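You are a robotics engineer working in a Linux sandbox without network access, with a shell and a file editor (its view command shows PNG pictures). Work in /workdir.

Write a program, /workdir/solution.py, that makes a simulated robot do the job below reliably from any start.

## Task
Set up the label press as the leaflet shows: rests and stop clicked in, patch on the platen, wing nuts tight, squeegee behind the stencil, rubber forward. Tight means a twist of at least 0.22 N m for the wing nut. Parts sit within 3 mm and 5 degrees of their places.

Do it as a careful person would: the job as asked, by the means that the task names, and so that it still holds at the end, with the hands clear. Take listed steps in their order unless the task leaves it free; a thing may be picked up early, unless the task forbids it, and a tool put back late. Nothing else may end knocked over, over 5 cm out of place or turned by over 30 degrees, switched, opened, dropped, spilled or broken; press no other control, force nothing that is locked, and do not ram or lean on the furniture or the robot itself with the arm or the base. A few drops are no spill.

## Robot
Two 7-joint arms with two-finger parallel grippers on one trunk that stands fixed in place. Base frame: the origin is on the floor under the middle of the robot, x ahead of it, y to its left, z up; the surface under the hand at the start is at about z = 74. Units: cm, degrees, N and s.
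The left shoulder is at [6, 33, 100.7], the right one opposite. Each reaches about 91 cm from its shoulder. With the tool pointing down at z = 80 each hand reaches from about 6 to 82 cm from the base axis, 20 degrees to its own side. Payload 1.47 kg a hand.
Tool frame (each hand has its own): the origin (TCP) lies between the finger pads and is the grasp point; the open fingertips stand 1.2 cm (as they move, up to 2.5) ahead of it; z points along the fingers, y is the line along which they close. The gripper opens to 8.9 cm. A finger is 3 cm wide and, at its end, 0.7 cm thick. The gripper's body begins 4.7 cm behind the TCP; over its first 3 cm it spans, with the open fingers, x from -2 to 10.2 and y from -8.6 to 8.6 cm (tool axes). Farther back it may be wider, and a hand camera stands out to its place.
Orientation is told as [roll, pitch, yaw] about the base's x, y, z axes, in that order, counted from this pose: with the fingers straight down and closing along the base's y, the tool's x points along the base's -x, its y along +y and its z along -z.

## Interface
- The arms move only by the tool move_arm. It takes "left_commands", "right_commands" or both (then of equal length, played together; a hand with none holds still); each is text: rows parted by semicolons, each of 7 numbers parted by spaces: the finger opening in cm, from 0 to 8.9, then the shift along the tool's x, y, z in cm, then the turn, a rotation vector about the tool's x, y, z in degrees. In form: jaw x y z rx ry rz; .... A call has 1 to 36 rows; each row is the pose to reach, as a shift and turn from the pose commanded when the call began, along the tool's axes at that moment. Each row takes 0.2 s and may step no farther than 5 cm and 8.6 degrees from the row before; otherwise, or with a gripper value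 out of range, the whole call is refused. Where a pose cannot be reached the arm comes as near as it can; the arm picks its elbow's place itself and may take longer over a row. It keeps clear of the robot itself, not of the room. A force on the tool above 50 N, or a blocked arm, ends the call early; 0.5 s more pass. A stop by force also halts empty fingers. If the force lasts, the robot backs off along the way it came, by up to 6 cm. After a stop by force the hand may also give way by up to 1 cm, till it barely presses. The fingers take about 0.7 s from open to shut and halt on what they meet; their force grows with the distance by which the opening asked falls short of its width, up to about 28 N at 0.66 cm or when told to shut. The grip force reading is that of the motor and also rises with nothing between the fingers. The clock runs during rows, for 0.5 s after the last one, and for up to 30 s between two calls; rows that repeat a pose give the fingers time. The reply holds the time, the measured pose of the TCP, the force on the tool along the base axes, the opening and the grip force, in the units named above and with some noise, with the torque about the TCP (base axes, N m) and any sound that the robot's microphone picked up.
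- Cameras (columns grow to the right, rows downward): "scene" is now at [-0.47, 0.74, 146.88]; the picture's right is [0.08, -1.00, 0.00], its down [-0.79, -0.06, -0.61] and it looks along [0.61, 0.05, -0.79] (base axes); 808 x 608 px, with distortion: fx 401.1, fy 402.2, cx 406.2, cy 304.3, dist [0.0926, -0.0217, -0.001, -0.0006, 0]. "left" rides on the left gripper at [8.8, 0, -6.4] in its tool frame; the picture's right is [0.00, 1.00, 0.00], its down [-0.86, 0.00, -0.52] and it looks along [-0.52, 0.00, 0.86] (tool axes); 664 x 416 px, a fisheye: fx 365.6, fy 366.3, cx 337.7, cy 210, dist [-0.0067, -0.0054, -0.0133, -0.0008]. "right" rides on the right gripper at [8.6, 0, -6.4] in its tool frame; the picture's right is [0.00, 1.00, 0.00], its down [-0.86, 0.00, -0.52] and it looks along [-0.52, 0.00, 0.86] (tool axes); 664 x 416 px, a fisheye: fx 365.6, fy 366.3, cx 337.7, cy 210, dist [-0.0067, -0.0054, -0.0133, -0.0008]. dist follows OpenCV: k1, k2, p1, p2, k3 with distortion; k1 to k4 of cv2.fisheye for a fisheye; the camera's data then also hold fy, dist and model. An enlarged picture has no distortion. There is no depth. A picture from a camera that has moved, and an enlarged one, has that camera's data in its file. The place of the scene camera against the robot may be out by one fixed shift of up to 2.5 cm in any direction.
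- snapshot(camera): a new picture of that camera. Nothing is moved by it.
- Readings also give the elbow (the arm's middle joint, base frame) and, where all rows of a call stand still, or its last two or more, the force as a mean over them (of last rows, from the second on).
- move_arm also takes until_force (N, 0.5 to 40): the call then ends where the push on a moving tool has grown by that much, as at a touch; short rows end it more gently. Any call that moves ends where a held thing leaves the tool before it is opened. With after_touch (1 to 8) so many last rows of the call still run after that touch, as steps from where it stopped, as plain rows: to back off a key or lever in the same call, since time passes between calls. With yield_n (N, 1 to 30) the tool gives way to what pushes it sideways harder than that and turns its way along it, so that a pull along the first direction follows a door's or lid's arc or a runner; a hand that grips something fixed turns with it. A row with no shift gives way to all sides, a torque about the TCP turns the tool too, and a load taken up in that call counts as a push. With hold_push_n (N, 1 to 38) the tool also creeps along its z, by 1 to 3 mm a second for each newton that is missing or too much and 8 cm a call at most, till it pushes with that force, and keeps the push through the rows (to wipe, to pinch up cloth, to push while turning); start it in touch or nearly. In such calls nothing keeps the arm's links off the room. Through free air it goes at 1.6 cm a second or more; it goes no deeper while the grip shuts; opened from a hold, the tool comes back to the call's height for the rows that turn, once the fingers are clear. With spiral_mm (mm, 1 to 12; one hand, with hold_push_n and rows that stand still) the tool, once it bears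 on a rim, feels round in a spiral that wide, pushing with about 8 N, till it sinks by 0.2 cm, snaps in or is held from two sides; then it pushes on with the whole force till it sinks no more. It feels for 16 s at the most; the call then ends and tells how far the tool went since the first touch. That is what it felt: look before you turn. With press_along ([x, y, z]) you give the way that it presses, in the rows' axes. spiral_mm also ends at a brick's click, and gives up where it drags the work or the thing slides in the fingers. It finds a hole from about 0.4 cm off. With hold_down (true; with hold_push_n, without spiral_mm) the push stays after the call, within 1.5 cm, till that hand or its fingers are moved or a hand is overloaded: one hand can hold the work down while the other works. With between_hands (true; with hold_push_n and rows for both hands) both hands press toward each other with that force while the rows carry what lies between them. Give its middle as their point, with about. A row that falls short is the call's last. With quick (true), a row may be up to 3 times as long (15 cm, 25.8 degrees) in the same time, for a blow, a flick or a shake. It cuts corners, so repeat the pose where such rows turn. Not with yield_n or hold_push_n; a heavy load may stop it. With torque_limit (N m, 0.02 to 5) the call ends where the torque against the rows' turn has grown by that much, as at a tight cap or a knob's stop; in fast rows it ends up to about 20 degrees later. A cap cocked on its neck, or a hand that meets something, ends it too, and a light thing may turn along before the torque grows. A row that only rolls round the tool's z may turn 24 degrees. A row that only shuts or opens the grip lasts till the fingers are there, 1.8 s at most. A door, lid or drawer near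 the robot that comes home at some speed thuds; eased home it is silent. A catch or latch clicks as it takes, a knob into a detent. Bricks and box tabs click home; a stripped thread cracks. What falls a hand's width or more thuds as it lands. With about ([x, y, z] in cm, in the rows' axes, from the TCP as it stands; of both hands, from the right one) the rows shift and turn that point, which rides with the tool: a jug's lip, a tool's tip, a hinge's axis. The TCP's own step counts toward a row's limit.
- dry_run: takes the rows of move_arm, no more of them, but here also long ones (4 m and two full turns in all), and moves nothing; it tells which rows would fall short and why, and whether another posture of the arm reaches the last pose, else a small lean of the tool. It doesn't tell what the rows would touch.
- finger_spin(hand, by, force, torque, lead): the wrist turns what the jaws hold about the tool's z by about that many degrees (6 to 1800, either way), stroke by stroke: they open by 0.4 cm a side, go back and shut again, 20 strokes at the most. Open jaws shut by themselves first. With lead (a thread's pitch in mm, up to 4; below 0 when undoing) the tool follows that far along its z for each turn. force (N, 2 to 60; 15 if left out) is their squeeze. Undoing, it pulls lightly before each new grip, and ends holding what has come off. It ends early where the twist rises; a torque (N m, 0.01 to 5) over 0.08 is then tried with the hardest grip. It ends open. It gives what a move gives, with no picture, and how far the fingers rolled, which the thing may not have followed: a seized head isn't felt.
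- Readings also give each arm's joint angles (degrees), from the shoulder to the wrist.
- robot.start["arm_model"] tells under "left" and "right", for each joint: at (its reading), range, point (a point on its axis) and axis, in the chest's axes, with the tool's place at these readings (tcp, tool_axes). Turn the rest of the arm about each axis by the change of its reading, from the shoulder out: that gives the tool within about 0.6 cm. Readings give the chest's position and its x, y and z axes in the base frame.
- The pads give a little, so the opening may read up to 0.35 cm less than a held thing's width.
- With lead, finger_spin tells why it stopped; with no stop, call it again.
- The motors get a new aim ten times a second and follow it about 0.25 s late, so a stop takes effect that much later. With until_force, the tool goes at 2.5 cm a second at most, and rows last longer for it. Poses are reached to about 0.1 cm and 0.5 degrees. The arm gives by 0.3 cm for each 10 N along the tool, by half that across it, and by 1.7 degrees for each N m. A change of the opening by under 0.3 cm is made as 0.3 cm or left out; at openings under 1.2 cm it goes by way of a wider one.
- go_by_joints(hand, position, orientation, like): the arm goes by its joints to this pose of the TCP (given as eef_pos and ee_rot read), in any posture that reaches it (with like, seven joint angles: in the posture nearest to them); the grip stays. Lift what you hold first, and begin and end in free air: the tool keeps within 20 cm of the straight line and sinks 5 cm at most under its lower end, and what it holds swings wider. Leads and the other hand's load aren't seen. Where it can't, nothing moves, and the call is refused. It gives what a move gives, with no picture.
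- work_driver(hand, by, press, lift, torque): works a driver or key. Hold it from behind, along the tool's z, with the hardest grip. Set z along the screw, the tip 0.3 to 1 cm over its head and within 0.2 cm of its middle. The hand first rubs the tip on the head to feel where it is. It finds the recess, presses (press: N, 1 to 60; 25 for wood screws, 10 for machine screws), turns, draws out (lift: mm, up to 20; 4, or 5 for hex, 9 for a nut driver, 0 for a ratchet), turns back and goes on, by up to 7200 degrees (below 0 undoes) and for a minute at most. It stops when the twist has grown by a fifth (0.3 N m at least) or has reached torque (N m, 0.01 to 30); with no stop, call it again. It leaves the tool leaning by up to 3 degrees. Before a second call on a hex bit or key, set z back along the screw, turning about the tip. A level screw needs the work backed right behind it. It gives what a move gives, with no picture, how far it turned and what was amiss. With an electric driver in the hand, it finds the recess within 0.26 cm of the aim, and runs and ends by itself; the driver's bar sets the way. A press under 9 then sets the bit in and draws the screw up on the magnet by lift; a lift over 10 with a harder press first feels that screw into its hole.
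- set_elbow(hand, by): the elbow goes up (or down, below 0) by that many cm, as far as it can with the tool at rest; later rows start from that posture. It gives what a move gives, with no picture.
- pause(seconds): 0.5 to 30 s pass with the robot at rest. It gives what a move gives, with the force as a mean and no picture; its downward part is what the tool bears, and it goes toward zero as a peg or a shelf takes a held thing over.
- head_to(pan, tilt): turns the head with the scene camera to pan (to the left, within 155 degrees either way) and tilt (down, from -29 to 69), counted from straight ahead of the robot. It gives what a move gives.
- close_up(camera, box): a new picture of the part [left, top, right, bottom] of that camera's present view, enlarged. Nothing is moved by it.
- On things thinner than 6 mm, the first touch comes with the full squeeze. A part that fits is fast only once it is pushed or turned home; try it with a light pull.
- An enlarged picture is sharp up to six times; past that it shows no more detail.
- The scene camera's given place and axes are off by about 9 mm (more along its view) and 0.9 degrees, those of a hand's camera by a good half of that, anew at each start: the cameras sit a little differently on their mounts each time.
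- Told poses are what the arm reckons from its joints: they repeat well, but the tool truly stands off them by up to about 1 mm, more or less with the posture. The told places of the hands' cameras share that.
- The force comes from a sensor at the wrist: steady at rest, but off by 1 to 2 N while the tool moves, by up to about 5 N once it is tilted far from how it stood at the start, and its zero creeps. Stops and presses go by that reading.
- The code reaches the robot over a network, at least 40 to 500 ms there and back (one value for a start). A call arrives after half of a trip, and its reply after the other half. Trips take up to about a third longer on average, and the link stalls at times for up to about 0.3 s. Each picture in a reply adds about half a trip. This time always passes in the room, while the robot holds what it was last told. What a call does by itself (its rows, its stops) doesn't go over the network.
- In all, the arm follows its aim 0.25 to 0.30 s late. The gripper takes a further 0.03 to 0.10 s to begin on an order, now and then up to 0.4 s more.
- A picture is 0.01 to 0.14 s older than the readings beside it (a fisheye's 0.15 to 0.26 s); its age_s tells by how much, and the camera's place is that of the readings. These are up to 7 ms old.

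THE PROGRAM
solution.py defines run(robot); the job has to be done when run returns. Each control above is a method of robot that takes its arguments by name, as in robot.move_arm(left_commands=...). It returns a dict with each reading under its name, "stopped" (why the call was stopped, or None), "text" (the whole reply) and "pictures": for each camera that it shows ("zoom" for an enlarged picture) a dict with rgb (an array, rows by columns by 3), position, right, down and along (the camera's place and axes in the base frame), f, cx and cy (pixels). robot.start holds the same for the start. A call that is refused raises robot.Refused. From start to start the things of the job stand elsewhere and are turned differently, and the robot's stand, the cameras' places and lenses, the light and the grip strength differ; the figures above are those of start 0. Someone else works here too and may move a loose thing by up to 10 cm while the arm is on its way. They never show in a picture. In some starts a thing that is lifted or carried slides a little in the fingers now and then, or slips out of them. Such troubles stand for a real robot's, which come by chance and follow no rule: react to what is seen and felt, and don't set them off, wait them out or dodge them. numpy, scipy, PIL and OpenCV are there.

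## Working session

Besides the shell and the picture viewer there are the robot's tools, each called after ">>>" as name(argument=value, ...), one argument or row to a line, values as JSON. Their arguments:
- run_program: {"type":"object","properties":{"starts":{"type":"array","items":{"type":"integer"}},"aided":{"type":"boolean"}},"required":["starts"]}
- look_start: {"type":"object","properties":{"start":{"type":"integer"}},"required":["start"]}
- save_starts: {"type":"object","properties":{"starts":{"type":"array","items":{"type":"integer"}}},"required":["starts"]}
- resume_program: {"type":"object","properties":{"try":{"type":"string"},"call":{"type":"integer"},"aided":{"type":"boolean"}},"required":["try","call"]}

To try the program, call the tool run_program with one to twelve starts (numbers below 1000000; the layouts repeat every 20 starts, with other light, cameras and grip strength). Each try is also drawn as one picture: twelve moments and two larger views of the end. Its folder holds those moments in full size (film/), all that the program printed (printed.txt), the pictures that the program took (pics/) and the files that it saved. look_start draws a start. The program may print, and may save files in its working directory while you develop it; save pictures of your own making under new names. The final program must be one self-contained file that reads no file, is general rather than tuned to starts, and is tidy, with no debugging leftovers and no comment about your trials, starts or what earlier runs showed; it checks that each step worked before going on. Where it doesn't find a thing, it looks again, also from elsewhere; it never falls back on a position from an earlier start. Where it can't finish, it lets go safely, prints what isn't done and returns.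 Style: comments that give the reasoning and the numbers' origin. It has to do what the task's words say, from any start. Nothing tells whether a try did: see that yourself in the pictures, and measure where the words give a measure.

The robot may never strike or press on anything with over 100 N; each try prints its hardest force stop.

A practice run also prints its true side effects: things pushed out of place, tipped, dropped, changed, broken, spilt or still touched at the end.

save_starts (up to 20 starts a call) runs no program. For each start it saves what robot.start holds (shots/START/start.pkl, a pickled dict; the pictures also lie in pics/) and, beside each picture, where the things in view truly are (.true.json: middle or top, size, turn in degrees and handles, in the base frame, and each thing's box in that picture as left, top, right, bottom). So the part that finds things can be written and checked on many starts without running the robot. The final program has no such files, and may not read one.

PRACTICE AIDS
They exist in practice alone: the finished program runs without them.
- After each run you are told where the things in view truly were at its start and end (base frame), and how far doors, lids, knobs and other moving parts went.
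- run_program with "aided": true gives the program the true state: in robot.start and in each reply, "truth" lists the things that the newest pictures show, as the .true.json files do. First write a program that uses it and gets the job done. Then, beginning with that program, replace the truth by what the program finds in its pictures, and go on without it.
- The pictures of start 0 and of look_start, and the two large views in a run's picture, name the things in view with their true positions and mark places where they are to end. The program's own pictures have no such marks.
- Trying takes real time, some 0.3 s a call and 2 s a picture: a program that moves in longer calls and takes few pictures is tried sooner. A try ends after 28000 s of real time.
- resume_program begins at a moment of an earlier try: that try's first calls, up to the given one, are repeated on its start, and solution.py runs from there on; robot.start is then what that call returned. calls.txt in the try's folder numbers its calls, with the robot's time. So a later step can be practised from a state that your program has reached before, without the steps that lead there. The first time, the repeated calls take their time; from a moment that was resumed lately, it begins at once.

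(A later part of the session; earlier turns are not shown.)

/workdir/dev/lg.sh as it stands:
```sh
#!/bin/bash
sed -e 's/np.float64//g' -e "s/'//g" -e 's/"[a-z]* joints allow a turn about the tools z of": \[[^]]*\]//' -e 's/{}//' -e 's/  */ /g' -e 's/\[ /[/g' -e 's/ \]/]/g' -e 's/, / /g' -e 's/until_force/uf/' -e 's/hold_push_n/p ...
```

>>> run_program(
  starts=[200,201,202,203,205,207,209,210,212,213,214,217],
  aided=true,
)

```text
start 200: the program ran to its end; ended at 1122 s after 472 calls; force stops 0; side effects: none; picture: runs/016_start200/film.png
truly, at the start (base frame, cm): white platen middle [53.9, 43.0, 75.1], turned -72.0 degrees; black patch middle [52.9, -27.0, 75.8], turned -96.0 degrees; orange spacer middle [56.9, -35.4, 74.4], turned -55.0 degrees; orange spacer middle [61.9, -26.4, 74.4], turned 126.0 degrees; violet label screen middle [74.9, 44.9, 74.9], turned 59.0 degrees; clamp bar middle [43.1, 30.1, 74.5], turned 66.0 degrees; label squeegee middle [43.2, -19.9, 74.8], turned 70.0 degrees; red screen rest middle [71.1, -16.7, 76.6], turned -107.0 degrees; red screen rest middle [69.6, -21.5, 76.6], turned -107.0 degrees; yellow side stop middle [68.2, -26.3, 77.4], turned -107.0 degrees; wing nut middle [58.5, -8.3, 75.1], turned -117.0 degrees; wing nut middle [52.3, -9.1, 75.1], turned -124.0 degrees; blue hinge plate middle [69.1, 10.0, 79.3], turned to 70.0 degrees (shut 0.0, open 70.0); patch rest middle [52.9, -27.0, 74.8], turned -96.0 degrees
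truly, at the end (base frame, cm): white platen middle [53.9, 43.0, 75.1], turned -72.0 degrees; black patch middle [52.9, -27.0, 75.8], turned -96.0 degrees; orange spacer middle [56.9, -35.4, 74.4], turned -55.0 degrees; orange spacer middle [61.9, -26.4, 74.4], turned 126.0 degrees; violet label screen middle [74.9, 44.9, 74.9], turned 59.0 degrees; clamp bar middle [43.1, 30.1, 74.5], turned 66.0 degrees; label squeegee middle [43.2, -19.9, 74.8], turned 70.0 degrees; red screen rest middle [48.8, 17.0, 76.6], turned -79.0 degrees; red screen rest middle [69.6, -21.5, 76.6], turned -107.0 degrees; yellow side stop middle [68.2, -26.3, 77.4], turned -107.0 degrees; wing nut middle [58.5, -8.3, 75.1], turned -117.0 degrees; wing nut middle [52.3, -9.1, 75.1], turned -124.0 degrees; patch rest middle [52.9, -27.0, 74.8], turned -96.0 degrees
truly, parts that move: blue hinge plate turns from 0 (shut) to 70 (open) degrees: 70 at the start, -0 to 70 on the way, -0 at the end
click in the left rest: the rest lies 0.05 cm off its place
click in the left rest: a rest is not to be seen
click in the left rest: a rest is not to be seen
click in the left rest: a rest is not to be seen
click in the left rest: a rest is not to be seen
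Not done: click in the left rest; click in the right rest; click in the stop; put the platen on its pins; lay the patch on the platen; put a spacer on the right stud; put a spacer on the left stud; put the screen on the studs; put the clamp bar on the studs; tighten a wing nut on the right stud; tighten a wing nut on the left stud; lay the squeegee behind the stencil; take the hands clear

start 201: the program ran to its end; ended at 1224 s after 524 calls; force stops 0; side effects: none; picture: runs/016_start201/film.png
truly, at the start (base frame, cm): white platen middle [41.5, 46.8, 75.1], turned -92.0 degrees; black patch middle [49.7, -26.3, 75.8], turned -99.0 degrees; orange spacer middle [37.5, -0.5, 74.4], turned 72.0 degrees; orange spacer middle [37.1, 5.8, 74.4], turned -52.0 degrees; violet label screen middle [64.8, 45.2, 74.9], turned 86.0 degrees; clamp bar middle [34.9, 22.8, 74.5], turned 104.0 degrees; label squeegee middle [45.9, -7.6, 74.8], turned 60.0 degrees; red screen rest middle [62.9, -8.1, 76.6], turned -94.0 degrees; red screen rest middle [62.5, -13.1, 76.6], turned -94.0 degrees; yellow side stop middle [62.2, -18.1, 77.4], turned -94.0 degrees; wing nut middle [55.9, -6.9, 74.9], turned 178.0 degrees; wing nut middle [51.7, -17.5, 75.1], turned -91.0 degrees; patch rest middle [49.7, -26.3, 74.8], turned -99.0 degrees; stop holder middle [62.5, -13.1, 75.0], turned -94.0 degrees; blue hinge plate middle [64.1, 15.0, 79.3], turned to 70.0 degrees (shut 0.0, open 70.0)
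truly, at the end (base frame, cm): white platen middle [41.5, 46.8, 75.1], turned -92.0 degrees; black patch middle [49.7, -26.3, 75.8], turned -99.0 degrees; orange spacer middle [37.5, -0.5, 74.4], turned 72.0 degrees; orange spacer middle [37.1, 5.8, 74.4], turned -52.0 degrees; violet label screen middle [64.8, 45.2, 74.9], turned 86.0 degrees; clamp bar middle [34.9, 22.8, 74.5], turned 104.0 degrees; label squeegee middle [45.9, -7.6, 74.8], turned 60.0 degrees; red screen rest middle [43.8, 22.0, 76.4], turned -96.0 degrees; red screen rest middle [43.8, 8.0, 76.6], turned -74.0 degrees; yellow side stop middle [62.2, -18.1, 77.4], turned -94.0 degrees; wing nut middle [55.9, -6.9, 74.9], turned 178.0 degrees; wing nut middle [51.7, -17.5, 75.1], turned -91.0 degrees; patch rest middle [49.7, -26.3, 74.8], turned -99.0 degrees
truly, parts that move: blue hinge plate turns from 0 (shut) to 70 (open) degrees: 70 at the start, 0.2 to 70 on the way, 0.2 at the end
click in the right rest: the rest lies 0.05 cm off its place
click in the right rest: a rest is not to be seen
click in the right rest: a rest is not to be seen
click in the right rest: a rest is not to be seen
click in the right rest: a rest is not to be seen
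Not done: click in the right rest; click in the stop; put the platen on its pins; lay the patch on the platen; put a spacer on the right stud; put a spacer on the left stud; put the screen on the studs; put the clamp bar on the studs; tighten a wing nut on the right stud; tighten a wing nut on the left stud; lay the squeegee behind the stencil; take the hands clear

start 202: the program ran to its end; ended at 932 s after 467 calls; force stops 0; side effects: none; picture: runs/016_start202/film.png
truly, at the start (base frame, cm): white platen middle [32.8, 36.1, 75.1], turned -97.0 degrees; black patch middle [47.2, -31.2, 75.8], turned -69.0 degrees; orange spacer middle [25.3, 20.9, 74.4], turned -82.0 degrees; orange spacer middle [28.6, -22.2, 74.4], turned 22.0 degrees; violet label screen middle [49.9, 42.0, 74.9], turned 177.0 degrees; clamp bar middle [23.7, 46.4, 74.5], turned -92.0 degrees; label squeegee middle [33.2, -11.3, 74.8], turned -81.0 degrees; red screen rest middle [60.2, -9.8, 76.6], turned -97.0 degrees; red screen rest middle [59.6, -14.8, 76.6], turned -97.0 degrees; yellow side stop middle [59.0, -19.8, 77.4], turned -97.0 degrees; wing nut middle [45.3, -7.3, 75.1], turned -90.0 degrees; wing nut middle [51.0, -10.3, 74.9], turned -49.0 degrees; blue hinge plate middle [54.1, 10.0, 79.3], turned to 70.0 degrees (shut 0.0, open 70.0); patch rest middle [47.2, -31.2, 74.8], turned -69.0 degrees; stop holder middle [59.6, -14.8, 75.0], turned -97.0 degrees; press leaflet middle [76.3, 16.7, 87.3], turned -87.0 degrees
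truly, at the end (base frame, cm): white platen middle [32.8, 36.1, 75.1], turned -97.0 degrees; black patch middle [47.2, -31.2, 75.8], turned -69.0 degrees; orange spacer middle [25.3, 20.9, 74.4], turned -82.0 degrees; orange spacer middle [28.6, -22.2, 74.4], turned 22.0 degrees; violet label screen middle [49.9, 42.0, 74.9], turned 177.0 degrees; clamp bar middle [23.7, 46.4, 74.5], turned -92.0 degrees; label squeegee middle [33.2, -11.3, 74.8], turned -81.0 degrees; red screen rest middle [33.8, 17.0, 76.6], turned -88.0 degrees; red screen rest middle [59.6, -14.8, 76.6], turned -97.0 degrees; yellow side stop middle [59.0, -19.8, 77.4], turned -97.0 degrees; wing nut middle [45.3, -7.3, 75.1], turned -90.0 degrees; wing nut middle [51.0, -10.3, 74.9], turned -49.0 degrees; patch rest middle [47.2, -31.2, 74.8], turned -69.0 degrees
truly, parts that move: blue hinge plate turns from 0 (shut) to 70 (open) degrees: 70 at the start, -0 to 70 on the way, -0 at the end
click in the left rest: the rest lies 0.07 cm off its place
click in the left rest: a rest is not to be seen
click in the left rest: a rest is not to be seen
click in the left rest: a rest is not to be seen
click in the left rest: a rest is not to be seen
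Not done: click in the left rest; click in the right rest; click in the stop; put the platen on its pins; lay the patch on the platen; put a spacer on the right stud; put a spacer on the left stud; put the screen on the studs; put the clamp bar on the studs; tighten a wing nut on the right stud; tighten a wing nut on the left stud; lay the squeegee behind the stencil; take the hands clear

start 203: the simulator could not run this start; take another

start 205: the program did not end by itself; ended at 110 s after 74 calls; force stops 0; side effects: none; picture: runs/016_start205/film.png
truly, at the start (base frame, cm): white platen middle [39.3, 34.3, 75.1], turned -76.0 degrees; black patch middle [34.8, -35.2, 75.8], turned -108.0 degrees; orange spacer middle [56.4, -9.3, 74.4], turned 157.0 degrees; orange spacer middle [25.4, 6.8, 74.4], turned -101.0 degrees; violet label screen middle [57.6, 30.1, 74.9], turned -79.0 degrees; clamp bar middle [29.9, 31.3, 74.5], turned 88.0 degrees; label squeegee middle [35.4, -19.3, 74.8], turned 91.0 degrees; red screen rest middle [53.2, -21.0, 76.6], turned -84.0 degrees; red screen rest middle [53.7, -25.9, 76.6], turned -84.0 degrees; yellow side stop middle [54.2, -30.9, 77.4], turned -84.0 degrees; wing nut middle [48.7, -14.6, 74.9], turned -161.0 degrees; wing nut middle [45.4, -22.8, 75.1], turned -54.0 degrees; blue hinge plate middle [54.1, 5.0, 79.3], turned to 70.0 degrees (shut 0.0, open 70.0); stop holder middle [53.7, -25.9, 75.0], turned -84.0 degrees; patch rest middle [34.8, -35.2, 74.8], turned -108.0 degrees; press leaflet middle [72.2, -8.0, 87.3], turned -82.0 degrees
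truly, at the end (base frame, cm): white platen middle [39.3, 34.3, 75.1], turned -76.0 degrees; black patch middle [34.8, -35.2, 75.8], turned -108.0 degrees; orange spacer middle [56.4, -9.3, 74.4], turned 157.0 degrees; orange spacer middle [25.4, 6.8, 74.4], turned -101.0 degrees; violet label screen middle [57.6, 30.1, 74.9], turned -79.0 degrees; clamp bar middle [29.9, 31.3, 74.5], turned 88.0 degrees; label squeegee middle [35.4, -19.3, 74.8], turned 91.0 degrees; red screen rest middle [53.2, -21.0, 76.6], turned -84.0 degrees; red screen rest middle [53.7, -25.9, 76.6], turned -84.0 degrees; yellow side stop middle [54.2, -30.9, 77.4], turned -84.0 degrees; wing nut middle [48.7, -14.6, 74.9], turned -161.0 degrees; wing nut middle [45.4, -22.8, 75.1], turned -54.0 degrees; blue hinge plate middle [54.1, 5.0, 79.3], turned to 70.0 degrees (shut 0.0, open 70.0); press leaflet middle [72.2, -8.0, 87.3], turned -82.0 degrees; stop holder middle [53.7, -25.9, 75.0], turned -84.0 degrees; patch rest middle [34.8, -35.2, 74.8], turned -108.0 degrees
truly, parts that move: blue hinge plate turns from 0 (shut) to 70 (open) degrees: 70 at the start, 70 to 70 on the way, 70 at the end

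start 207: the simulator could not run this start; take another

start 209: the program ran to its end; ended at 1108 s after 506 calls; force stops 0; side effects: none; picture: runs/016_start209/film.png
truly, at the start (base frame, cm): white platen middle [38.9, 30.2, 75.1], turned -91.0 degrees; black patch middle [42.2, -28.1, 75.8], turned -90.0 degrees; orange spacer middle [74.6, -22.0, 74.4], turned 90.0 degrees; orange spacer middle [43.9, -42.5, 74.4], turned 74.0 degrees; violet label screen middle [57.2, 34.1, 74.9], turned 101.0 degrees; clamp bar middle [31.1, 32.1, 74.5], turned -90.0 degrees; label squeegee middle [36.2, -16.4, 74.8], turned 108.0 degrees; red screen rest middle [67.4, -8.2, 76.6], turned -124.0 degrees; red screen rest middle [64.6, -12.3, 76.6], turned -124.0 degrees; yellow side stop middle [61.8, -16.5, 77.4], turned -124.0 degrees; wing nut middle [53.5, -17.0, 74.9], turned -135.0 degrees; wing nut middle [53.4, -26.5, 75.1], turned -63.0 degrees; patch rest middle [42.2, -28.1, 74.8], turned -90.0 degrees; blue hinge plate middle [59.1, 5.0, 79.3], turned to 70.0 degrees (shut 0.0, open 70.0); stop holder middle [64.6, -12.3, 75.0], turned -124.0 degrees
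truly, at the end (base frame, cm): white platen middle [38.9, 30.2, 75.1], turned -91.0 degrees; black patch middle [42.2, -28.1, 75.8], turned -90.0 degrees; orange spacer middle [74.6, -22.0, 74.4], turned 90.0 degrees; orange spacer middle [43.9, -42.5, 74.4], turned 74.0 degrees; violet label screen middle [57.2, 34.1, 74.9], turned 101.0 degrees; clamp bar middle [31.1, 32.1, 74.5], turned -90.0 degrees; label squeegee middle [36.2, -16.4, 74.8], turned 108.0 degrees; red screen rest middle [38.8, 12.0, 76.4], turned -110.0 degrees; red screen rest middle [38.8, -2.0, 76.6], turned -107.0 degrees; yellow side stop middle [61.8, -16.5, 77.4], turned -124.0 degrees; wing nut middle [53.5, -17.0, 74.9], turned -135.0 degrees; wing nut middle [53.4, -26.5, 75.1], turned -63.0 degrees; patch rest middle [42.2, -28.1, 74.8], turned -90.0 degrees
truly, parts that move: blue hinge plate turns from 0 (shut) to 70 (open) degrees: 70 at the start, -0 to 70 on the way, -0 at the end
click in the right rest: the rest lies 0.14 cm off its place
click in the right rest: a rest is not to be seen
click in the right rest: a rest is not to be seen
click in the right rest: a rest is not to be seen
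click in the right rest: a rest is not to be seen
Not done: click in the right rest; click in the stop; put the platen on its pins; lay the patch on the platen; put a spacer on the right stud; put a spacer on the left stud; put the screen on the studs; put the clamp bar on the studs; tighten a wing nut on the right stud; tighten a wing nut on the left stud; lay the squeegee behind the stencil; take the hands clear

start 210: the program ran to its end; ended at 1021 s after 479 calls; force stops 0; side effects: none; picture: runs/016_start210/film.png
truly, at the start (base frame, cm): white platen middle [35.2, 39.4, 75.1], turned -102.0 degrees; black patch middle [36.2, -25.9, 75.8], turned -88.0 degrees; orange spacer middle [24.3, 1.9, 74.4], turned 81.0 degrees; orange spacer middle [59.1, -2.7, 74.4], turned -160.0 degrees; violet label screen middle [55.2, 47.3, 74.9], turned -153.0 degrees; clamp bar middle [26.8, 31.4, 74.5], turned 89.0 degrees; label squeegee middle [29.2, -13.4, 74.8], turned 34.0 degrees; red screen rest middle [49.6, -9.2, 76.6], turned -53.0 degrees; red screen rest middle [52.6, -13.2, 76.6], turned -53.0 degrees; yellow side stop middle [55.6, -17.2, 77.4], turned -53.0 degrees; wing nut middle [40.0, -5.9, 74.9], turned -64.0 degrees; wing nut middle [49.4, -2.2, 74.9], turned 98.0 degrees; blue hinge plate middle [54.1, 15.0, 79.3], turned to 70.0 degrees (shut 0.0, open 70.0); stop holder middle [52.6, -13.2, 75.0], turned -53.0 degrees; patch rest middle [36.2, -25.9, 74.8], turned -88.0 degrees; press leaflet middle [72.8, 7.8, 87.3], turned -87.0 degrees
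truly, at the end (base frame, cm): white platen middle [35.2, 39.4, 75.1], turned -102.0 degrees; black patch middle [36.2, -25.9, 75.8], turned -88.0 degrees; orange spacer middle [24.3, 1.9, 74.4], turned 81.0 degrees; orange spacer middle [59.1, -2.7, 74.4], turned -160.0 degrees; violet label screen middle [55.2, 47.3, 74.9], turned -153.0 degrees; clamp bar middle [26.8, 31.4, 74.5], turned 89.0 degrees; label squeegee middle [29.2, -13.4, 74.8], turned 34.0 degrees; red screen rest middle [33.8, 22.0, 76.6], turned -68.0 degrees; red screen rest middle [52.6, -13.2, 76.6], turned -53.0 degrees; yellow side stop middle [55.6, -17.2, 77.4], turned -53.0 degrees; wing nut middle [40.0, -5.9, 74.9], turned -64.0 degrees; wing nut middle [49.4, -2.2, 74.9], turned 98.0 degrees; patch rest middle [36.2, -25.9, 74.8], turned -88.0 degrees; blue hinge plate middle [52.5, 15.0, 77.5], turned to -0.0 degrees (shut 0.0, open 70.0)
truly, parts that move: blue hinge plate turns from 0 (shut) to 70 (open) degrees: 70 at the start, -0 to 70 on the way, -0 at the end
click in the left rest: the rest lies 0.07 cm off its place
click in the left rest: a rest is not to be seen
click in the left rest: a rest is not to be seen
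click in the left rest: a rest is not to be seen
click in the left rest: a rest is not to be seen
Not done: click in the left rest; click in the right rest; click in the stop; put the platen on its pins; lay the patch on the platen; put a spacer on the right stud; put a spacer on the left stud; put the screen on the studs; put the clamp bar on the studs; tighten a wing nut on the right stud; tighten a wing nut on the left stud; lay the squeegee behind the stencil; take the hands clear

start 212: the program ran to its end; ended at 1026 s after 468 calls; force stops 0; side effects: none; picture: runs/016_start212/film.png
truly, at the start (base frame, cm): white platen middle [37.6, 18.0, 75.1], turned 94.0 degrees; black patch middle [36.2, -41.6, 75.8], turned -87.0 degrees; orange spacer middle [51.8, -50.9, 74.4], turned -85.0 degrees; orange spacer middle [50.8, -22.8, 74.4], turned 179.0 degrees; violet label screen middle [55.6, 21.5, 74.9], turned -120.0 degrees; clamp bar middle [28.4, 23.9, 74.5], turned -78.0 degrees; label squeegee middle [26.5, -30.4, 74.8], turned 115.0 degrees; red screen rest middle [54.6, -30.9, 76.6], turned -111.0 degrees; red screen rest middle [52.8, -35.6, 76.6], turned -111.0 degrees; yellow side stop middle [51.0, -40.2, 77.4], turned -111.0 degrees; wing nut middle [42.1, -24.9, 74.9], turned 130.0 degrees; wing nut middle [44.4, -35.1, 75.1], turned -70.0 degrees; stop holder middle [52.8, -35.6, 75.0], turned -111.0 degrees; patch rest middle [36.2, -41.6, 74.8], turned -87.0 degrees; blue hinge plate middle [54.1, -5.0, 79.3], turned to 70.0 degrees (shut 0.0, open 70.0); press leaflet middle [73.6, -15.9, 87.3], turned -82.0 degrees
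truly, at the end (base frame, cm): white platen middle [37.6, 18.0, 75.1], turned 94.0 degrees; black patch middle [36.2, -41.6, 75.8], turned -87.0 degrees; orange spacer middle [51.8, -50.9, 74.4], turned -85.0 degrees; orange spacer middle [50.8, -22.8, 74.4], turned 179.0 degrees; violet label screen middle [55.6, 21.5, 74.9], turned -120.0 degrees; clamp bar middle [28.4, 23.9, 74.5], turned -78.0 degrees; label squeegee middle [26.5, -30.4, 74.8], turned 115.0 degrees; red screen rest middle [33.8, 2.0, 76.6], turned -57.0 degrees; red screen rest middle [52.8, -35.6, 76.6], turned -111.0 degrees; yellow side stop middle [51.0, -40.2, 77.4], turned -111.0 degrees; wing nut middle [42.1, -24.9, 74.9], turned 130.0 degrees; wing nut middle [44.4, -35.1, 75.1], turned -70.0 degrees; patch rest middle [36.2, -41.6, 74.8], turned -87.0 degrees; stop holder middle [52.8, -35.6, 75.0], turned -111.0 degrees
truly, parts that move: blue hinge plate turns from 0 (shut) to 70 (open) degrees: 70 at the start, -0 to 70 on the way, -0 at the end
click in the left rest: the rest lies 0.01 cm off its place
click in the left rest: a rest is not to be seen
click in the left rest: a rest is not to be seen
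click in the left rest: a rest is not to be seen
click in the left rest: a rest is not to be seen
Not done: click in the left rest; click in the right rest; click in the stop; put the platen on its pins; lay the patch on the platen; put a spacer on the right stud; put a spacer on the left stud; put the screen on the studs; put the clamp bar on the studs; tighten a wing nut on the right stud; tighten a wing nut on the left stud; lay the squeegee behind the stencil; take the hands clear

start 213: the simulator could not run this start; take another

start 214: the program ran to its end; ended at 1113 s after 503 calls; force stops 0; side effects: none; picture: runs/016_start214/film.png
truly, at the start (base frame, cm): white platen middle [34.9, 28.6, 75.1], turned -100.0 degrees; black patch middle [30.5, -37.9, 75.8], turned -89.0 degrees; orange spacer middle [41.9, -25.1, 74.4], turned -109.0 degrees; orange spacer middle [56.4, -39.0, 74.4], turned -49.0 degrees; violet label screen middle [65.8, 36.5, 74.9], turned 151.0 degrees; clamp bar middle [27.2, 21.5, 74.5], turned -88.0 degrees; label squeegee middle [25.0, -22.2, 74.8], turned 82.0 degrees; red screen rest middle [51.6, -20.1, 76.6], turned -81.0 degrees; red screen rest middle [52.4, -25.0, 76.6], turned -81.0 degrees; yellow side stop middle [53.2, -29.9, 77.4], turned -81.0 degrees; wing nut middle [39.1, -17.9, 75.1], turned -90.0 degrees; wing nut middle [44.4, -19.0, 75.1], turned -80.0 degrees; blue hinge plate middle [54.1, 0.0, 79.3], turned to 70.0 degrees (shut 0.0, open 70.0); patch rest middle [30.5, -37.9, 74.8], turned -89.0 degrees; stop holder middle [52.4, -25.0, 75.0], turned -81.0 degrees; press leaflet middle [72.9, -4.3, 87.3], turned -106.0 degrees
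truly, at the end (base frame, cm): white platen middle [34.9, 28.6, 75.1], turned -100.0 degrees; black patch middle [30.5, -37.9, 75.8], turned -89.0 degrees; orange spacer middle [41.9, -25.1, 74.4], turned -109.0 degrees; orange spacer middle [56.4, -39.0, 74.4], turned -49.0 degrees; violet label screen middle [65.8, 36.5, 74.9], turned 151.0 degrees; clamp bar middle [27.2, 21.5, 74.5], turned -88.0 degrees; label squeegee middle [25.0, -22.2, 74.8], turned 82.0 degrees; red screen rest middle [33.8, 7.0, 76.4], turned -58.0 degrees; red screen rest middle [33.8, -7.0, 76.6], turned -48.0 degrees; yellow side stop middle [53.2, -29.9, 77.4], turned -81.0 degrees; wing nut middle [39.1, -17.9, 75.1], turned -90.0 degrees; wing nut middle [44.4, -19.0, 75.1], turned -80.0 degrees; patch rest middle [30.5, -37.9, 74.8], turned -89.0 degrees; stop holder middle [52.4, -25.0, 75.0], turned -81.0 degrees
truly, parts that move: blue hinge plate turns from 0 (shut) to 70 (open) degrees: 70 at the start, -0 to 70 on the way, -0 at the end
click in the right rest: the rest lies 0.01 cm off its place
click in the right rest: a rest is not to be seen
click in the right rest: a rest is not to be seen
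click in the right rest: a rest is not to be seen
click in the right rest: a rest is not to be seen
Not done: click in the right rest; click in the stop; put the platen on its pins; lay the patch on the platen; put a spacer on the right stud; put a spacer on the left stud; put the screen on the studs; put the clamp bar on the studs; tighten a wing nut on the right stud; tighten a wing nut on the left stud; lay the squeegee behind the stencil; take the hands clear

start 217: the program ran to its end; ended at 1310 s after 549 calls; force stops 0; side effects: none; picture: runs/016_start217/film.png
truly, at the start (base frame, cm): white platen middle [44.6, 27.4, 75.1], turned -68.0 degrees; black patch middle [48.2, -36.9, 75.8], turned -75.0 degrees; orange spacer middle [51.9, -27.2, 74.4], turned -143.0 degrees; orange spacer middle [35.5, -10.1, 74.4], turned 20.0 degrees; violet label screen middle [70.3, 29.8, 74.9], turned -70.0 degrees; clamp bar middle [36.2, 7.8, 74.5], turned -84.0 degrees; label squeegee middle [37.3, -23.5, 74.8], turned 107.0 degrees; red screen rest middle [60.3, -19.8, 74.9], turned 10.0 degrees; red screen rest middle [62.7, -31.7, 76.6], turned -105.0 degrees; yellow side stop middle [61.4, -36.5, 77.4], turned -105.0 degrees; wing nut middle [48.9, -19.7, 75.1], turned -95.0 degrees; wing nut middle [54.1, -21.4, 74.9], turned -80.0 degrees; patch rest middle [48.2, -36.9, 74.8], turned -75.0 degrees; stop holder middle [62.7, -31.7, 75.0], turned -105.0 degrees; blue hinge plate middle [64.1, 0.0, 79.3], turned to 70.0 degrees (shut 0.0, open 70.0)
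truly, at the end (base frame, cm): white platen middle [44.6, 27.4, 75.1], turned -68.0 degrees; black patch middle [48.2, -36.9, 75.8], turned -75.0 degrees; orange spacer middle [51.9, -27.2, 74.4], turned -143.0 degrees; orange spacer middle [35.5, -10.1, 74.4], turned 20.0 degrees; violet label screen middle [70.3, 29.8, 74.9], turned -70.0 degrees; clamp bar middle [36.2, 7.8, 74.5], turned -84.0 degrees; label squeegee middle [37.3, -23.5, 74.8], turned 107.0 degrees; red screen rest middle [43.8, -7.0, 76.6], turned -17.0 degrees; red screen rest middle [43.8, 7.0, 76.4], turned -41.0 degrees; yellow side stop middle [61.4, -36.5, 77.4], turned -105.0 degrees; wing nut middle [48.9, -19.7, 75.1], turned -95.0 degrees; wing nut middle [54.1, -21.4, 74.9], turned -80.0 degrees; patch rest middle [48.2, -36.9, 74.8], turned -75.0 degrees; stop holder middle [62.7, -31.7, 75.0], turned -105.0 degrees
truly, parts that move: blue hinge plate turns from 0 (shut) to 70 (open) degrees: 70 at the start, -0 to 70 on the way, -0 at the end
click in the right rest: the rest lies 0.07 cm off its place
click in the right rest: a rest is not to be seen
click in the right rest: a rest is not to be seen
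click in the right rest: a rest is not to be seen
click in the right rest: a rest is not to be seen
Not done: click in the right rest; click in the stop; put the platen on its pins; lay the patch on the platen; put a spacer on the right stud; put a spacer on the left stud; put the screen on the studs; put the clamp bar on the studs; tighten a wing nut on the right stud; tighten a wing nut on the left stud; lay the squeegee behind the stencil; take the hands clear
```

```bash
cd /workdir; ls runs | tail -14; free -g; nproc; ls -la runs/016_start205 | head -20; tail -3 runs/016_start205/log.txt | cut -c1-200; tail -3 runs/016_start205/calls.txt | cut -c1-200; cat runs/016_start205/printed.txt | tail; du -sh runs; df -h /workdir | tail -1; grep -h cpu runs/016_*/log.txt
```

```text
014_start18
015_start18
016_start200
016_start201
016_start202
016_start203
016_start205
016_start207
016_start209
016_start210
016_start212
016_start213
016_start214
016_start217
               total        used        free      shared  buff/cache   available
Mem:               3           0           3           0           0           3
Swap:              0           0           0
2
total 1532
drwxr-xr-x  4 agent agent    4096 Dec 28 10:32 .
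drwxr-xr-x 47 agent agent    4096 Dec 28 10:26 ..
-rw-r--r--  1 agent agent    1403 Jan  1  1970 calls.txt
drwxr-xr-x  2 agent agent    4096 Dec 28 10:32 film
-rw-r--r--  1 agent agent 1404008 Jan  1  1970 film.png
-rw-r--r--  1 agent agent    7285 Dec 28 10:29 log.txt
drwxr-xr-x  2 agent agent    4096 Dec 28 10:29 pics
-rw-r--r--  1 agent agent       0 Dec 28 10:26 printed.txt
-rw-r--r--  1 agent agent   88606 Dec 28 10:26 solution.py
-rw-r--r--  1 agent agent    1784 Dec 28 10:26 start.pkl
-rw-r--r--  1 agent agent   39227 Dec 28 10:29 views.pkl
  #71 106s move r 15 jaw ['8.9000']  [-12.9   -2.78  19.03] [0.2, 8.2, 112.6] F [0.4, 0.2, -0.1] M [-0.02, 0.06, -0.01] gap 8.88 q357 [-18.  -5. 116.]  
  #72 108s go_b r 1 jaw []  [-12.97  -2.77  19.04] [0.2, 8.2, 112.7] F [0.7, 0.5, 0.0] M [-0.07, 0.1, -0.01] gap 8.88 q357 [ -1.  -8. 119.]  
  #73 109s move r 1 jaw ['8.9000']  [-12.76  -2.78  19.03] [0.2, 8.2, 112.7] F [0.5, 0.1, 0.1] M [-0.01, 0.07, 0.0] gap 8.88 q357 [ -2.  -8. 118.]  
72 107.7 s go_by_joints
73 108.8 s move_arm
74 110.0 s pause
1.9G	runs
/dev/vda        252G  3.5G   78G   5% /
cpu 90
cpu 89
cpu 98
cpu 87
cpu 84
cpu 83
cpu 82
cpu 116
```

```bash
cd /workdir; dev/lg.sh 016_start201 | cut -c1-190 | awk '/ plate /{f=1} f' | grep -v "^ finds" | head -75
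```

```text
 plate 70.643
 #73 210s r 20 jaw [8.900] [-18.9 -45.84 31.41] [0.2 -2.7 -125.1] F [-0.2 0 0] M [-0.01 -0.02 0] gap 8.88
 #74 214s r 12 jaw [8.900] [-36.7 -56.85 25.88] [-0.1 -0.1 -47.4] F [-0.2 0 -0.2] M [0 -0.03 -0.01] gap 8.88
 #75 216s go_b r 1 jaw [] [-36.66 -56.86 25.89] [-0.1 -0.2 -47.3] F [-0.4 0 0.1] M [-0.02 -0.07 0] gap 8.88
 #76 218s r 1 jaw [8.900] [-36.57 -56.95 26.01] [0.2 0.2 -47.4] F [-0.4 0.2 0.1] M [-0.04 -0.06 0] gap 8.88
 #77 223s l 17 jaw [8.900] [0.32 0.33 16.57] [-0.1 0 90.2] F [0 -0.1 0.2] M [0.02 0 -0.01] gap 8.88
 #78 226s go_b l 1 jaw [] [0.29 0.3 16.49] [-0.1 0.1 90.2] F [-0.1 0.1 0] M [-0.02 -0.02 -0.01] gap 8.88
 #79 228s l 1 jaw [8.900] [0.23 0.01 16.53] [-0.1 0.1 90.1] F [-0.3 0 0.2] M [0 -0.03 -0.01] gap 8.88
 #80 230s l 2 jaw [0] [0.25 0.01 16.55] [0 -0.2 90.2] F [-0.1 0.1 0.2] M [-0.02 -0.01 -0.01] gap 0
 #81 234s l 6 jaw [0] {uf: 6} [0.2 0.05 10.48] [0 -0.2 90.2] F [0 0.1 0.1] M [-0.01 0 0] gap 0
 #82 236s l 6 jaw [0] {uf: 6} [-0.61 0.05 10.25] [-0.2 -0.2 90.2] F [2.5 -0.6 0.2] M [0.03 -0.05 -0.01] gap 0
 #83 240s l 15 jaw [0] {uf: 25} [-2.98 0.05 8.69] [-0.1 -0.2 90.2] F [0.9 -0.3 2.2] M [-0.02 -0.03 -0.02] gap 0
 #84 245s l 15 jaw [0] {uf: 25} [-3.96 0. 5.91] [0 -0.2 90.2] F [-0.4 -0.1 2.2] M [-0.01 -0.04 -0.01] gap 0
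 #85 248s l 8 jaw [0] [-3.98 0.06 12.85] [0 -0.2 90.2] F [-0.2 0.2 0.2] M [-0.01 -0.03 -0.01] gap 0
 #86 250s l 2 jaw [8.900] [-3.97 0.07 12.82] [0 -0.2 90.2] F [-0.4 0 0] M [0.01 -0.06 -0.01] gap 8.88
 #88 picture l
 plate 0.645
 #89 258s l 16 jaw [8.900] [-36.45 27.07 26.06] [0 -0.2 47.2] F [0 -0.3 0.2] M [0.05 0 -0.01] gap 8.88
 #90 259s go_b l 1 jaw [] [-36.4 27.04 26.07] [0.1 -0.2 47.2] F [-0.3 -0.1 0] M [0.01 -0.05 -0.01] gap 8.88
 #91 261s l 1 jaw [8.900] [-36.56 27.11 25.94] [0 -0.2 47.2] F [0.2 0.1 0.1] M [-0.01 0.03 -0.01] gap 8.88
 #92 265s r 18 jaw [8.900] [-3.04 -23.05 16.32] [-0.1 8.1 -1.5] F [0.1 0 0.2] M [-0.01 -0.02 -0.01] gap 8.88
 #93 268s go_b r 1 jaw [] [-3. -23. 16.37] [-0.1 8.2 -1.5] F [0 0 0.1] M [-0.02 -0.01 0.02] gap 8.88
 #94 269s r 1 jaw [8.900] [-3.13 -23.03 16.25] [0 7.7 -1.5] F [-0.4 -0.3 0] M [0.02 -0.05 -0.01] gap 8.88
 #96 picture r
 #97 276s r 15 jaw [8.900] [-1.72 -21.64 16.26] [0.1 8.1 -91.5] F [-0.4 -0.1 0.1] M [0 -0.06 -0.01] gap 8.88
 #98 277s go_b r 1 jaw [] [-1.72 -21.62 16.27] [0.1 8.0 -91.3] F [0 -0.1 0] M [0.02 0 -0.01] gap 8.88
 #99 278s r 1 jaw [8.900] [-1.61 -21.6 16.34] [0 8.0 -91.3] F [-0.1 -0.2 0.1] M [0.03 0 -0.01] gap 8.88
 #101 picture r
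PICK rest left cost 0 width 1.8 [-1.67 -23.07 2.66]
 #102 287s r 18 jaw [8.900] [-36.66 -56.8 25.86] [0.1 0.1 -47.6] F [-0.1 0.3 0.3] M [-0.04 0 -0.01] gap 8.88
 #103 289s go_b r 1 jaw [] [-36.62 -56.81 25.84] [0 0.2 -47.7] F [-0.1 -0.2 0] M [0.02 -0.01 0.01] gap 8.88
 #104 290s r 1 jaw [8.900] [-36.58 -56.97 26.06] [0 0.2 -47.1] F [-0.2 -0.2 0.1] M [0.02 -0.02 0] gap 8.88
 #105 295s l 20 jaw [8.900] [0.09 -10.38 20.19] [-0.8 0 131.8] F [-0.4 0.1 0.6] M [-0.01 -0.06 -0.01] gap 8.88
 #106 299s l 4 jaw [8.900] [-1.64 -22.96 11.43] [0 -0.1 149.5] F [0.1 -0.1 0] M [0.03 0.01 -0.01] gap 8.88
 #107 301s go_b l 1 jaw [] [-1.67 -22.91 11.42] [0 0 149.5] F [0 0.1 -0.3] M [-0.01 0 0] gap 8.88
 #108 302s l 1 jaw [8.900] [-1.63 -23.11 11.31] [0 0 149.5] F [-0.1 0.1 0] M [0 -0.03 0] gap 8.88
 #110 picture l
 confirm rest [0.06 0.03 0. 0. 0. 3.78] vs truth [-0. -0.01 0.11] tilt 0 score 0.57
 #111 307s l 2 jaw [3.200] [-1.62 -23.1 11.34] [0 0 149.5] F [0.1 0 -0.1] M [0.01 0 0] gap 3.2
 #112 309s l 4 jaw [3.200] [-1.62 -23.12 8.26] [0 -0.1 153.1] F [-0.4 0.1 0.1] M [0 -0.07 0] gap 3.2
 #113 310s l 1 jaw [3.200] [-1.66 -23.02 8.29] [0 -0.1 153.1] F [-0.3 0.3 0.1] M [-0.04 -0.04 0] gap 3.2
 #114 314s l 10 jaw [3.200] {uf: 4} [-1.61 -23.07 5.34] [0 -0.1 153.1] F [-0.1 -0.1 0.1] M [0.03 -0.01 0] gap 3.2
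 #115 316s l 2 jaw [0] [-1.61 -23.08 5.34] [0 -0.1 153.3] F [-0.1 0.2 0.1] M [-0.02 -0.03 0.01] gap 1.8
 #117 picture l
 #118 321s l 6 jaw [0] [-1.58 -23.02 6.81] [0 0 153.3] F [-0.3 -0.1 -0.1] M [0.01 -0.04 -0.01] gap 1.8
 #119 323s l 5 jaw [0] [-1.57 -23. 11.33] [0 -0.1 153.4] F [-0.3 -0.2 -0.3] M [0.04 -0.04 -0.01] gap 1.8
 inhand (0.88 -0.51 -0.03 0.44)
 #120 328s l 13 jaw [0] [-20.77 6.94 12.54] [0.1 -0.3 150.1] F [-0.4 -0.3 -0.2] M [0.06 -0.07 -0.01] gap 1.8
 #121 330s l 2 jaw [0] [-20.76 6.91 8.39] [0.1 -0.2 150.2] F [-0.2 -0.1 -0.2] M [0.03 -0.04 0] gap 1.8
 #123 picture l
 watch rest fits [0.73 0.73 0.66 0.5 0.47] first (0.2 -0.01 -0.1) APPLIED [0.22 -0.1 0.11 -0.64 -1.76 0.04] vs truth [0.22 -0.05 0.21] tilt 0
 press [0.06 -0.05 0. 0. 0. -0.1] abs [64.65 14.99 74.07]
 #124 335s l 2 jaw [0] [-20.74 7.09 6.79] [0.2 -1.9 150.1] F [-0.4 0.2 0] M [-0.02 -0.07 0] gap 1.8
 #125 338s l 14 jaw [0] {uf: 4} [-20.73 7.07 6.34] [0.3 -2.0 150.1] F [-0.5 0 0.4] M [0.03 -0.05 0] gap 1.8 STOP row 6 touch
 lower left 1.20
 #126 341s l 3 jaw [0] {push: 8 spiral_mm: 4 press_along: [0.034 -0.005 0.999]} [-20.59 7.03 5.26] [0.1 -1.3 150.1] F [-0.9 0.2 1.9] M [0 -0.08 -0.01] gap 1.8 STOP row 3 it sank and bears ag
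 #127 343s l 4 jaw [0] {uf: 4} [-20.55 7. 5.26] [0.1 -1.3 150.1] F [-0.6 0 1.0] M [0.01 -0.06 0] gap 1.8 STOP row 3 touch
 lower left 0.12
 #128 345s l 2 jaw [3.400] [-20.55 7. 5.26] [0.1 -1.3 150.1] F [-0.1 0.2 0.2] M [-0.02 -0.03 -0.01] gap 3.35
 #129 347s l 7 jaw [3.400] [-20.53 7.07 11.25] [0.1 -1.2 150.1] F [-0.4 0 0.1] M [0.01 -0.07 -0.01] gap 3.35
 #130 349s l 2 jaw [8.900] [-20.53 7.07 11.21] [0.1 -1.3 150.1] F [-0.2 -0.1 0] M [0.02 -0.04 -0.01] gap 8.88
 #132 picture l
CHECK rest share 0.75 miss [0.08 -0.04 2.78] fit vs truth [0.14 -0.02 0.02] tilt 0 goal vs truth [0.06 0.02 0.02] tilt 0
 #133 355s l 4 jaw [8.900] [-20.6 7.08 9.75] [-0.2 0 163.9] F [-0.3 0.2 0] M [-0.03 -0.06 0] gap 8.88
 #134 356s l 1 jaw [8.900] [-20.59 7.07 9.79] [-0.2 0.1 163.7] F [-0.4 0 0.2] M [0 -0.06 0] gap 8.88
 #135 358s l 2 jaw [0] [-20.59 7.07 9.79] [-0.2 0.1 163.7] F [-0.1 0.1 -0.1] M [-0.01 -0.03 0] gap 0
 #136 360s l 3 jaw [0] [-20.59 7.08 7.8] [-0.2 0 163.7] F [-0.1 0 0.5] M [0 -0.03 0] gap 0
 #137 363s l 11 jaw [0] {uf: 4} [-20.56 7.05 6.8] [-0.2 0.1 163.7] F [-0.3 -0.1 0.5] M [0 -0.07 0] gap 0 STOP row 9 touch
 #138 365s l 4 jaw [0] [-20.51 7.06 6.78] [-0.2 0.1 163.7] F [-3.6 -0.2 8.8] M [0.01 0.04 0] gap 0
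 #139 367s l 4 jaw [0] [-20.53 7.05 6.65] [-0.2 0.1 163.7] F [-5.7 0.9 15.8] M [0.08 0.15 -0.02] gap 0 {heard: snap}
 #140 369s l 6 jaw [0] [-20.58 7.09 11.98] [-0.2 0.1 163.7] F [-0.3 0.2 0.1] M [-0.02 -0.05 0] gap 0
 #141 374s l 19 jaw [0] [-36.55 27.13 25.87] [-0.1 0.1 47.1] F [0.1 -0.2 0.2] M [0.04 0.01 0] gap 0
 #142 377s go_b l 1 jaw [] [-36.55 27.1 25.83] [0.1 0 47.2] F [-0.6 -0.1 0.4] M [0.01 -0.09 0] gap 0
 #143 378s l 1 jaw [0] [-36.56 27.09 26.09] [0 -0.1 47.2] F [-0.5 -0.1 0.1] M [0.03 -0.08 0] gap 0
 #144 383s r 17 jaw [8.900] [-3.53 -27.93 16.32] [0 8.2 -5.6] F [0.1 -0.6 0.3] M [0.07 -0.01 -0.02] gap 8.88
```

```bash
cd /workdir; ls runs/016_start203 runs/016_start207; tail -1 runs/016_start203/log.txt runs/016_start207/log.txt runs/016_start213/log.txt | cut -c1-100; for s in 200 202 209 210 212 214 217; do echo == $s; dev/lg.sh 016_start$s | grep -E "^(PICK| confirm| inhand| watch| lower|CHECK| plate)|snap|TROUBLE" | grep -v "not to be seen" | sed -e 's/ M \[[^]]*\]//' | cut -c1-170; done
```

```text
runs/016_start203:
log.txt
pics
printed.txt
solution.py
start.pkl
views.pkl

runs/016_start207:
log.txt
pics
printed.txt
solution.py
start.pkl
views.pkl
== 200
 plate 70.532
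 plate 0.523
PICK rest right cost 0 width 1.8 [1.47 -26.75 2.67]
 confirm rest [0.07 0.06 0. 0. 0. 12.94] vs truth [-0. 0.06 0.1] tilt 0 score 0.77
 inhand (0.88 -0.38 -0.08 0.42)
 watch rest fits [0.82 0.82 0.62 0.43 0.44] first (-0.01 0.04 0.06) vs truth [0.07 0. 0.07] tilt 0
 lower left 0.07
TROUBLE the rest lies 0.05 cm off its place
CHECK rest share 0.77 miss [-0.02 0.05 7.51] fit vs truth [-0.09 0.05 -0.02] tilt 0 goal vs truth [-0.05 0.02 -0.02] tilt 0
== 202
 plate 70.428
 plate 0.174
PICK rest left cost 0 width 1.8 [5.62 -19.79 2.65]
 confirm rest [0.12 -0. 0. 0. 0. -2.74] vs truth [0.07 -0.06 0.12] tilt 0 score 0.54
 inhand (0.84 -0.49 -0.02 0.53)
 watch rest fits [0.8 0.8 0.57 0.39 0.41] first (0.13 -0.01 -0.07) vs truth [0.06 -0.06 0.11] tilt 0
 lower left 0.02
TROUBLE the rest lies 0.07 cm off its place
CHECK rest share 0.81 miss [0.04 -0.06 -14.71] fit vs truth [0.11 -0.08 0.02] tilt 0 goal vs truth [0.07 -0.02 0.02] tilt 0
== 209
 plate 70.602
 plate -0.009
PICK rest right cost 0 width 1.8 [7.78 -13.19 2.64]
 confirm rest [0.02 0.08 0. 0. 0. 16.51] vs truth [0.04 0.21 0.12] tilt 0 score 0.74
 inhand (0.89 -0.44 -0.07 0.39)
 watch rest fits [0.83 0.84 0.65 0.5 0.48] first (0.06 0 -0.05) vs truth [0.07 0.12 0.02] tilt 0
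 lower left -0.02
CHECK rest share 0.75 miss [0.04 -0. -1.44] fit vs truth [-0. 0.14 0.03] tilt 0 goal vs truth [-0.03 0.12 0.03] tilt 0
 #130 301s r 4 jaw [0] [-20.76 7.11 6.65] [0.1 0.1 -126.1] F [-3.5 -5.3 12.7] gap 0 {heard: snap}
PICK rest right cost 0 width 1.8 [5.01 -17.35 2.64]
 confirm rest [0.03 0.06 0. 0. 0. 2.19] vs truth [0.06 0.13 0.12] tilt 0 score 0.69
 inhand (0.86 -0.43 -0.1 0.42)
 watch rest fits [0.83 0.83 0.49 0.41 0.47] first (0.01 0.01 -0.06) vs truth [0.11 0.08 0.07] tilt 0
 lower left 0.99
 lower left 0.01
TROUBLE the rest lies 0.14 cm off its place
CHECK rest share 0.68 miss [0.14 0.01 20.86] fit vs truth [0.12 0.22 0.03] tilt 0 goal vs truth [0.01 0.14 0.03] tilt 0
== 210
 plate 70.553
 plate 0.385
PICK rest left cost 0 width 1.8 [-4.96 -24.18 2.65]
 confirm rest [0.13 -0.13 0. 0. 0. 16.25] vs truth [0.11 -0.09 0.11] tilt 0 score 0.65
 inhand (0.86 -0.43 0.1 0.38)
 watch rest fits [0.78 0.78 0.56 0.45 0.52] first (0.05 -0.01 0.02) vs truth [0.12 -0.06 0.08] tilt 0
 lower left 0.04
TROUBLE the rest lies 0.07 cm off its place
CHECK rest share 0.78 miss [0.03 -0.07 -11.5] fit vs truth [0.04 -0.15 0.01] tilt 0 goal vs truth [0.01 -0.08 0.01] tilt 0
== 212
 plate 70.363
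 plate -0.152
PICK rest right cost 0 width 1.8 [0.03 -25.85 2.65]
 confirm rest [0.03 -0.03 0. 0. 0. 6.37] vs truth [0.08 -0.07 0.09] tilt 0 score 0.62
 inhand (0.88 -0.4 0.08 0.35)
 watch rest fits [0.81 0.81 0.54 0.52 0.55] first (0.03 0.01 -0.05) vs truth [0.09 0.06 0.06] tilt 0
 lower left 0.99
 lower left 0.04
TROUBLE the rest lies 0.01 cm off its place
CHECK rest share 0.80 miss [-0. -0.01 3.53] fit vs truth [0.09 -0.04 -0.01] tilt 0 goal vs truth [0.08 -0.04 -0.01] tilt 0
== 214
 plate 70.537
 plate 0.267
PICK rest right cost 0 width 1.8 [-2.98 -20.02 2.66]
 confirm rest [0.01 -0.05 0. 0. 0. 10.81] vs truth [-0.09 0.07 0.1] tilt 0 score 0.78
 inhand (0.88 -0.3 -0.04 0.41)
 watch rest fits [0.8 0.8 0.54 0.47 0.42] first (-0.1 -0.02 0.09) vs truth [-0.02 -0.02 0.09] tilt 0
 lower left 0.03
CHECK rest share 0.79 miss [0.05 -0. -0.28] fit vs truth [-0.02 0.03 -0.] tilt 0 goal vs truth [-0.07 0.01 -0.] tilt 0
 #128 328s r 4 jaw [0] [-20.73 6.97 6.71] [-0.3 -0.1 -124.5] F [-4.1 -4.9 15.2] gap 0 {heard: snap}
PICK rest right cost 0 width 1.8 [-2.18 -24.97 2.66]
 confirm rest [0.01 -0.05 0. 0. 0. -6.63] vs truth [-0.07 0.01 0.1] tilt 0 score 0.64
 inhand (0.87 -0.46 -0.01 0.47)
 watch rest fits [0.8 0.8 0.67 0.52 0.49] first (0.21 -0.05 -0.16) APPLIED [0.16 0.06 0.15 0.18 1.92 -0.1] vs truth [0.11 0.15 0.22] tilt 0
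 lower left 1.12
 lower left 0.22
TROUBLE the rest lies 0.01 cm off its place
CHECK rest share 0.77 miss [0.01 -0.01 5.98] fit vs truth [-0.04 -0. -0.] tilt 0 goal vs truth [-0.06 0. -0.] tilt 0
== 217
 plate 70.596
 plate 0.284
PICK rest right cost 0 width 1.8 [-1.93 -31.75 2.64]
 confirm rest [0.07 0.07 0. 0. 0. 4.18] vs truth [0.06 0.07 0.1] tilt 0 score 0.57
 inhand (0.89 -0.42 -0.15 0.48)
 watch rest fits [0.77 0.77 0.49 0.42 0.42] first (0.03 0.05 0.04) vs truth [0.04 -0.03 0.11] tilt 0
 lower left 0.94
 lower left 0.02
CHECK rest share 0.67 miss [0.16 0.06 -1.37] fit vs truth [0.03 0.25 0.01] tilt 0 goal vs truth [-0. 0.08 0.01] tilt 0
 #131 343s r 4 jaw [0] [-20.62 7.25 6.65] [0 -0.2 -133.2] F [-8.0 -9.9 27.3] gap 0 {heard: snap}
PICK rest right cost 0 width 3.7 [-4.37 -19.79 0.89]
 confirm rest [0. -0.14 0.05 -1.3 -0. 0.] vs truth [-0.01 -0.02 0.05] tilt 90 score 0.74
 inhand (0.85 -0.01 -0.01 0.03)
 watch rest fits [0.84 0.84 0.85 0.48 0.41] first (-0.06 -0.01 0.21) APPLIED [0.2 0.05 0.01 -0.35 0.31 -0.03] vs truth [0.06 -0.05 -0.19] tilt 90
 lower left -0.19
PICK rest left cost 0 width 1.8 [-27.47 23.13 0.89]
 confirm rest [0. -0.09 0.09 -2.16 0. 0.] vs truth [-0.01 -0.08 0.05] tilt 90 score 0.75
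 inhand (0.75 -0.22 0.08 0.21)
 watch rest fits [0.86 0.86 0.32 0.27 0.3] first (-0.01 0.02 0.07) vs truth [-0.01 -0.03 0.12] tilt 1
 lower left 0.08
TROUBLE the rest lies 0.07 cm off its place
CHECK rest share 0.74 miss [-0.07 0. -10.37] fit vs truth [0.1 -0.12 -0.] tilt 0 goal vs truth [0.04 -0.08 -0.] tilt 0tail: option used in invalid context -- 1
```

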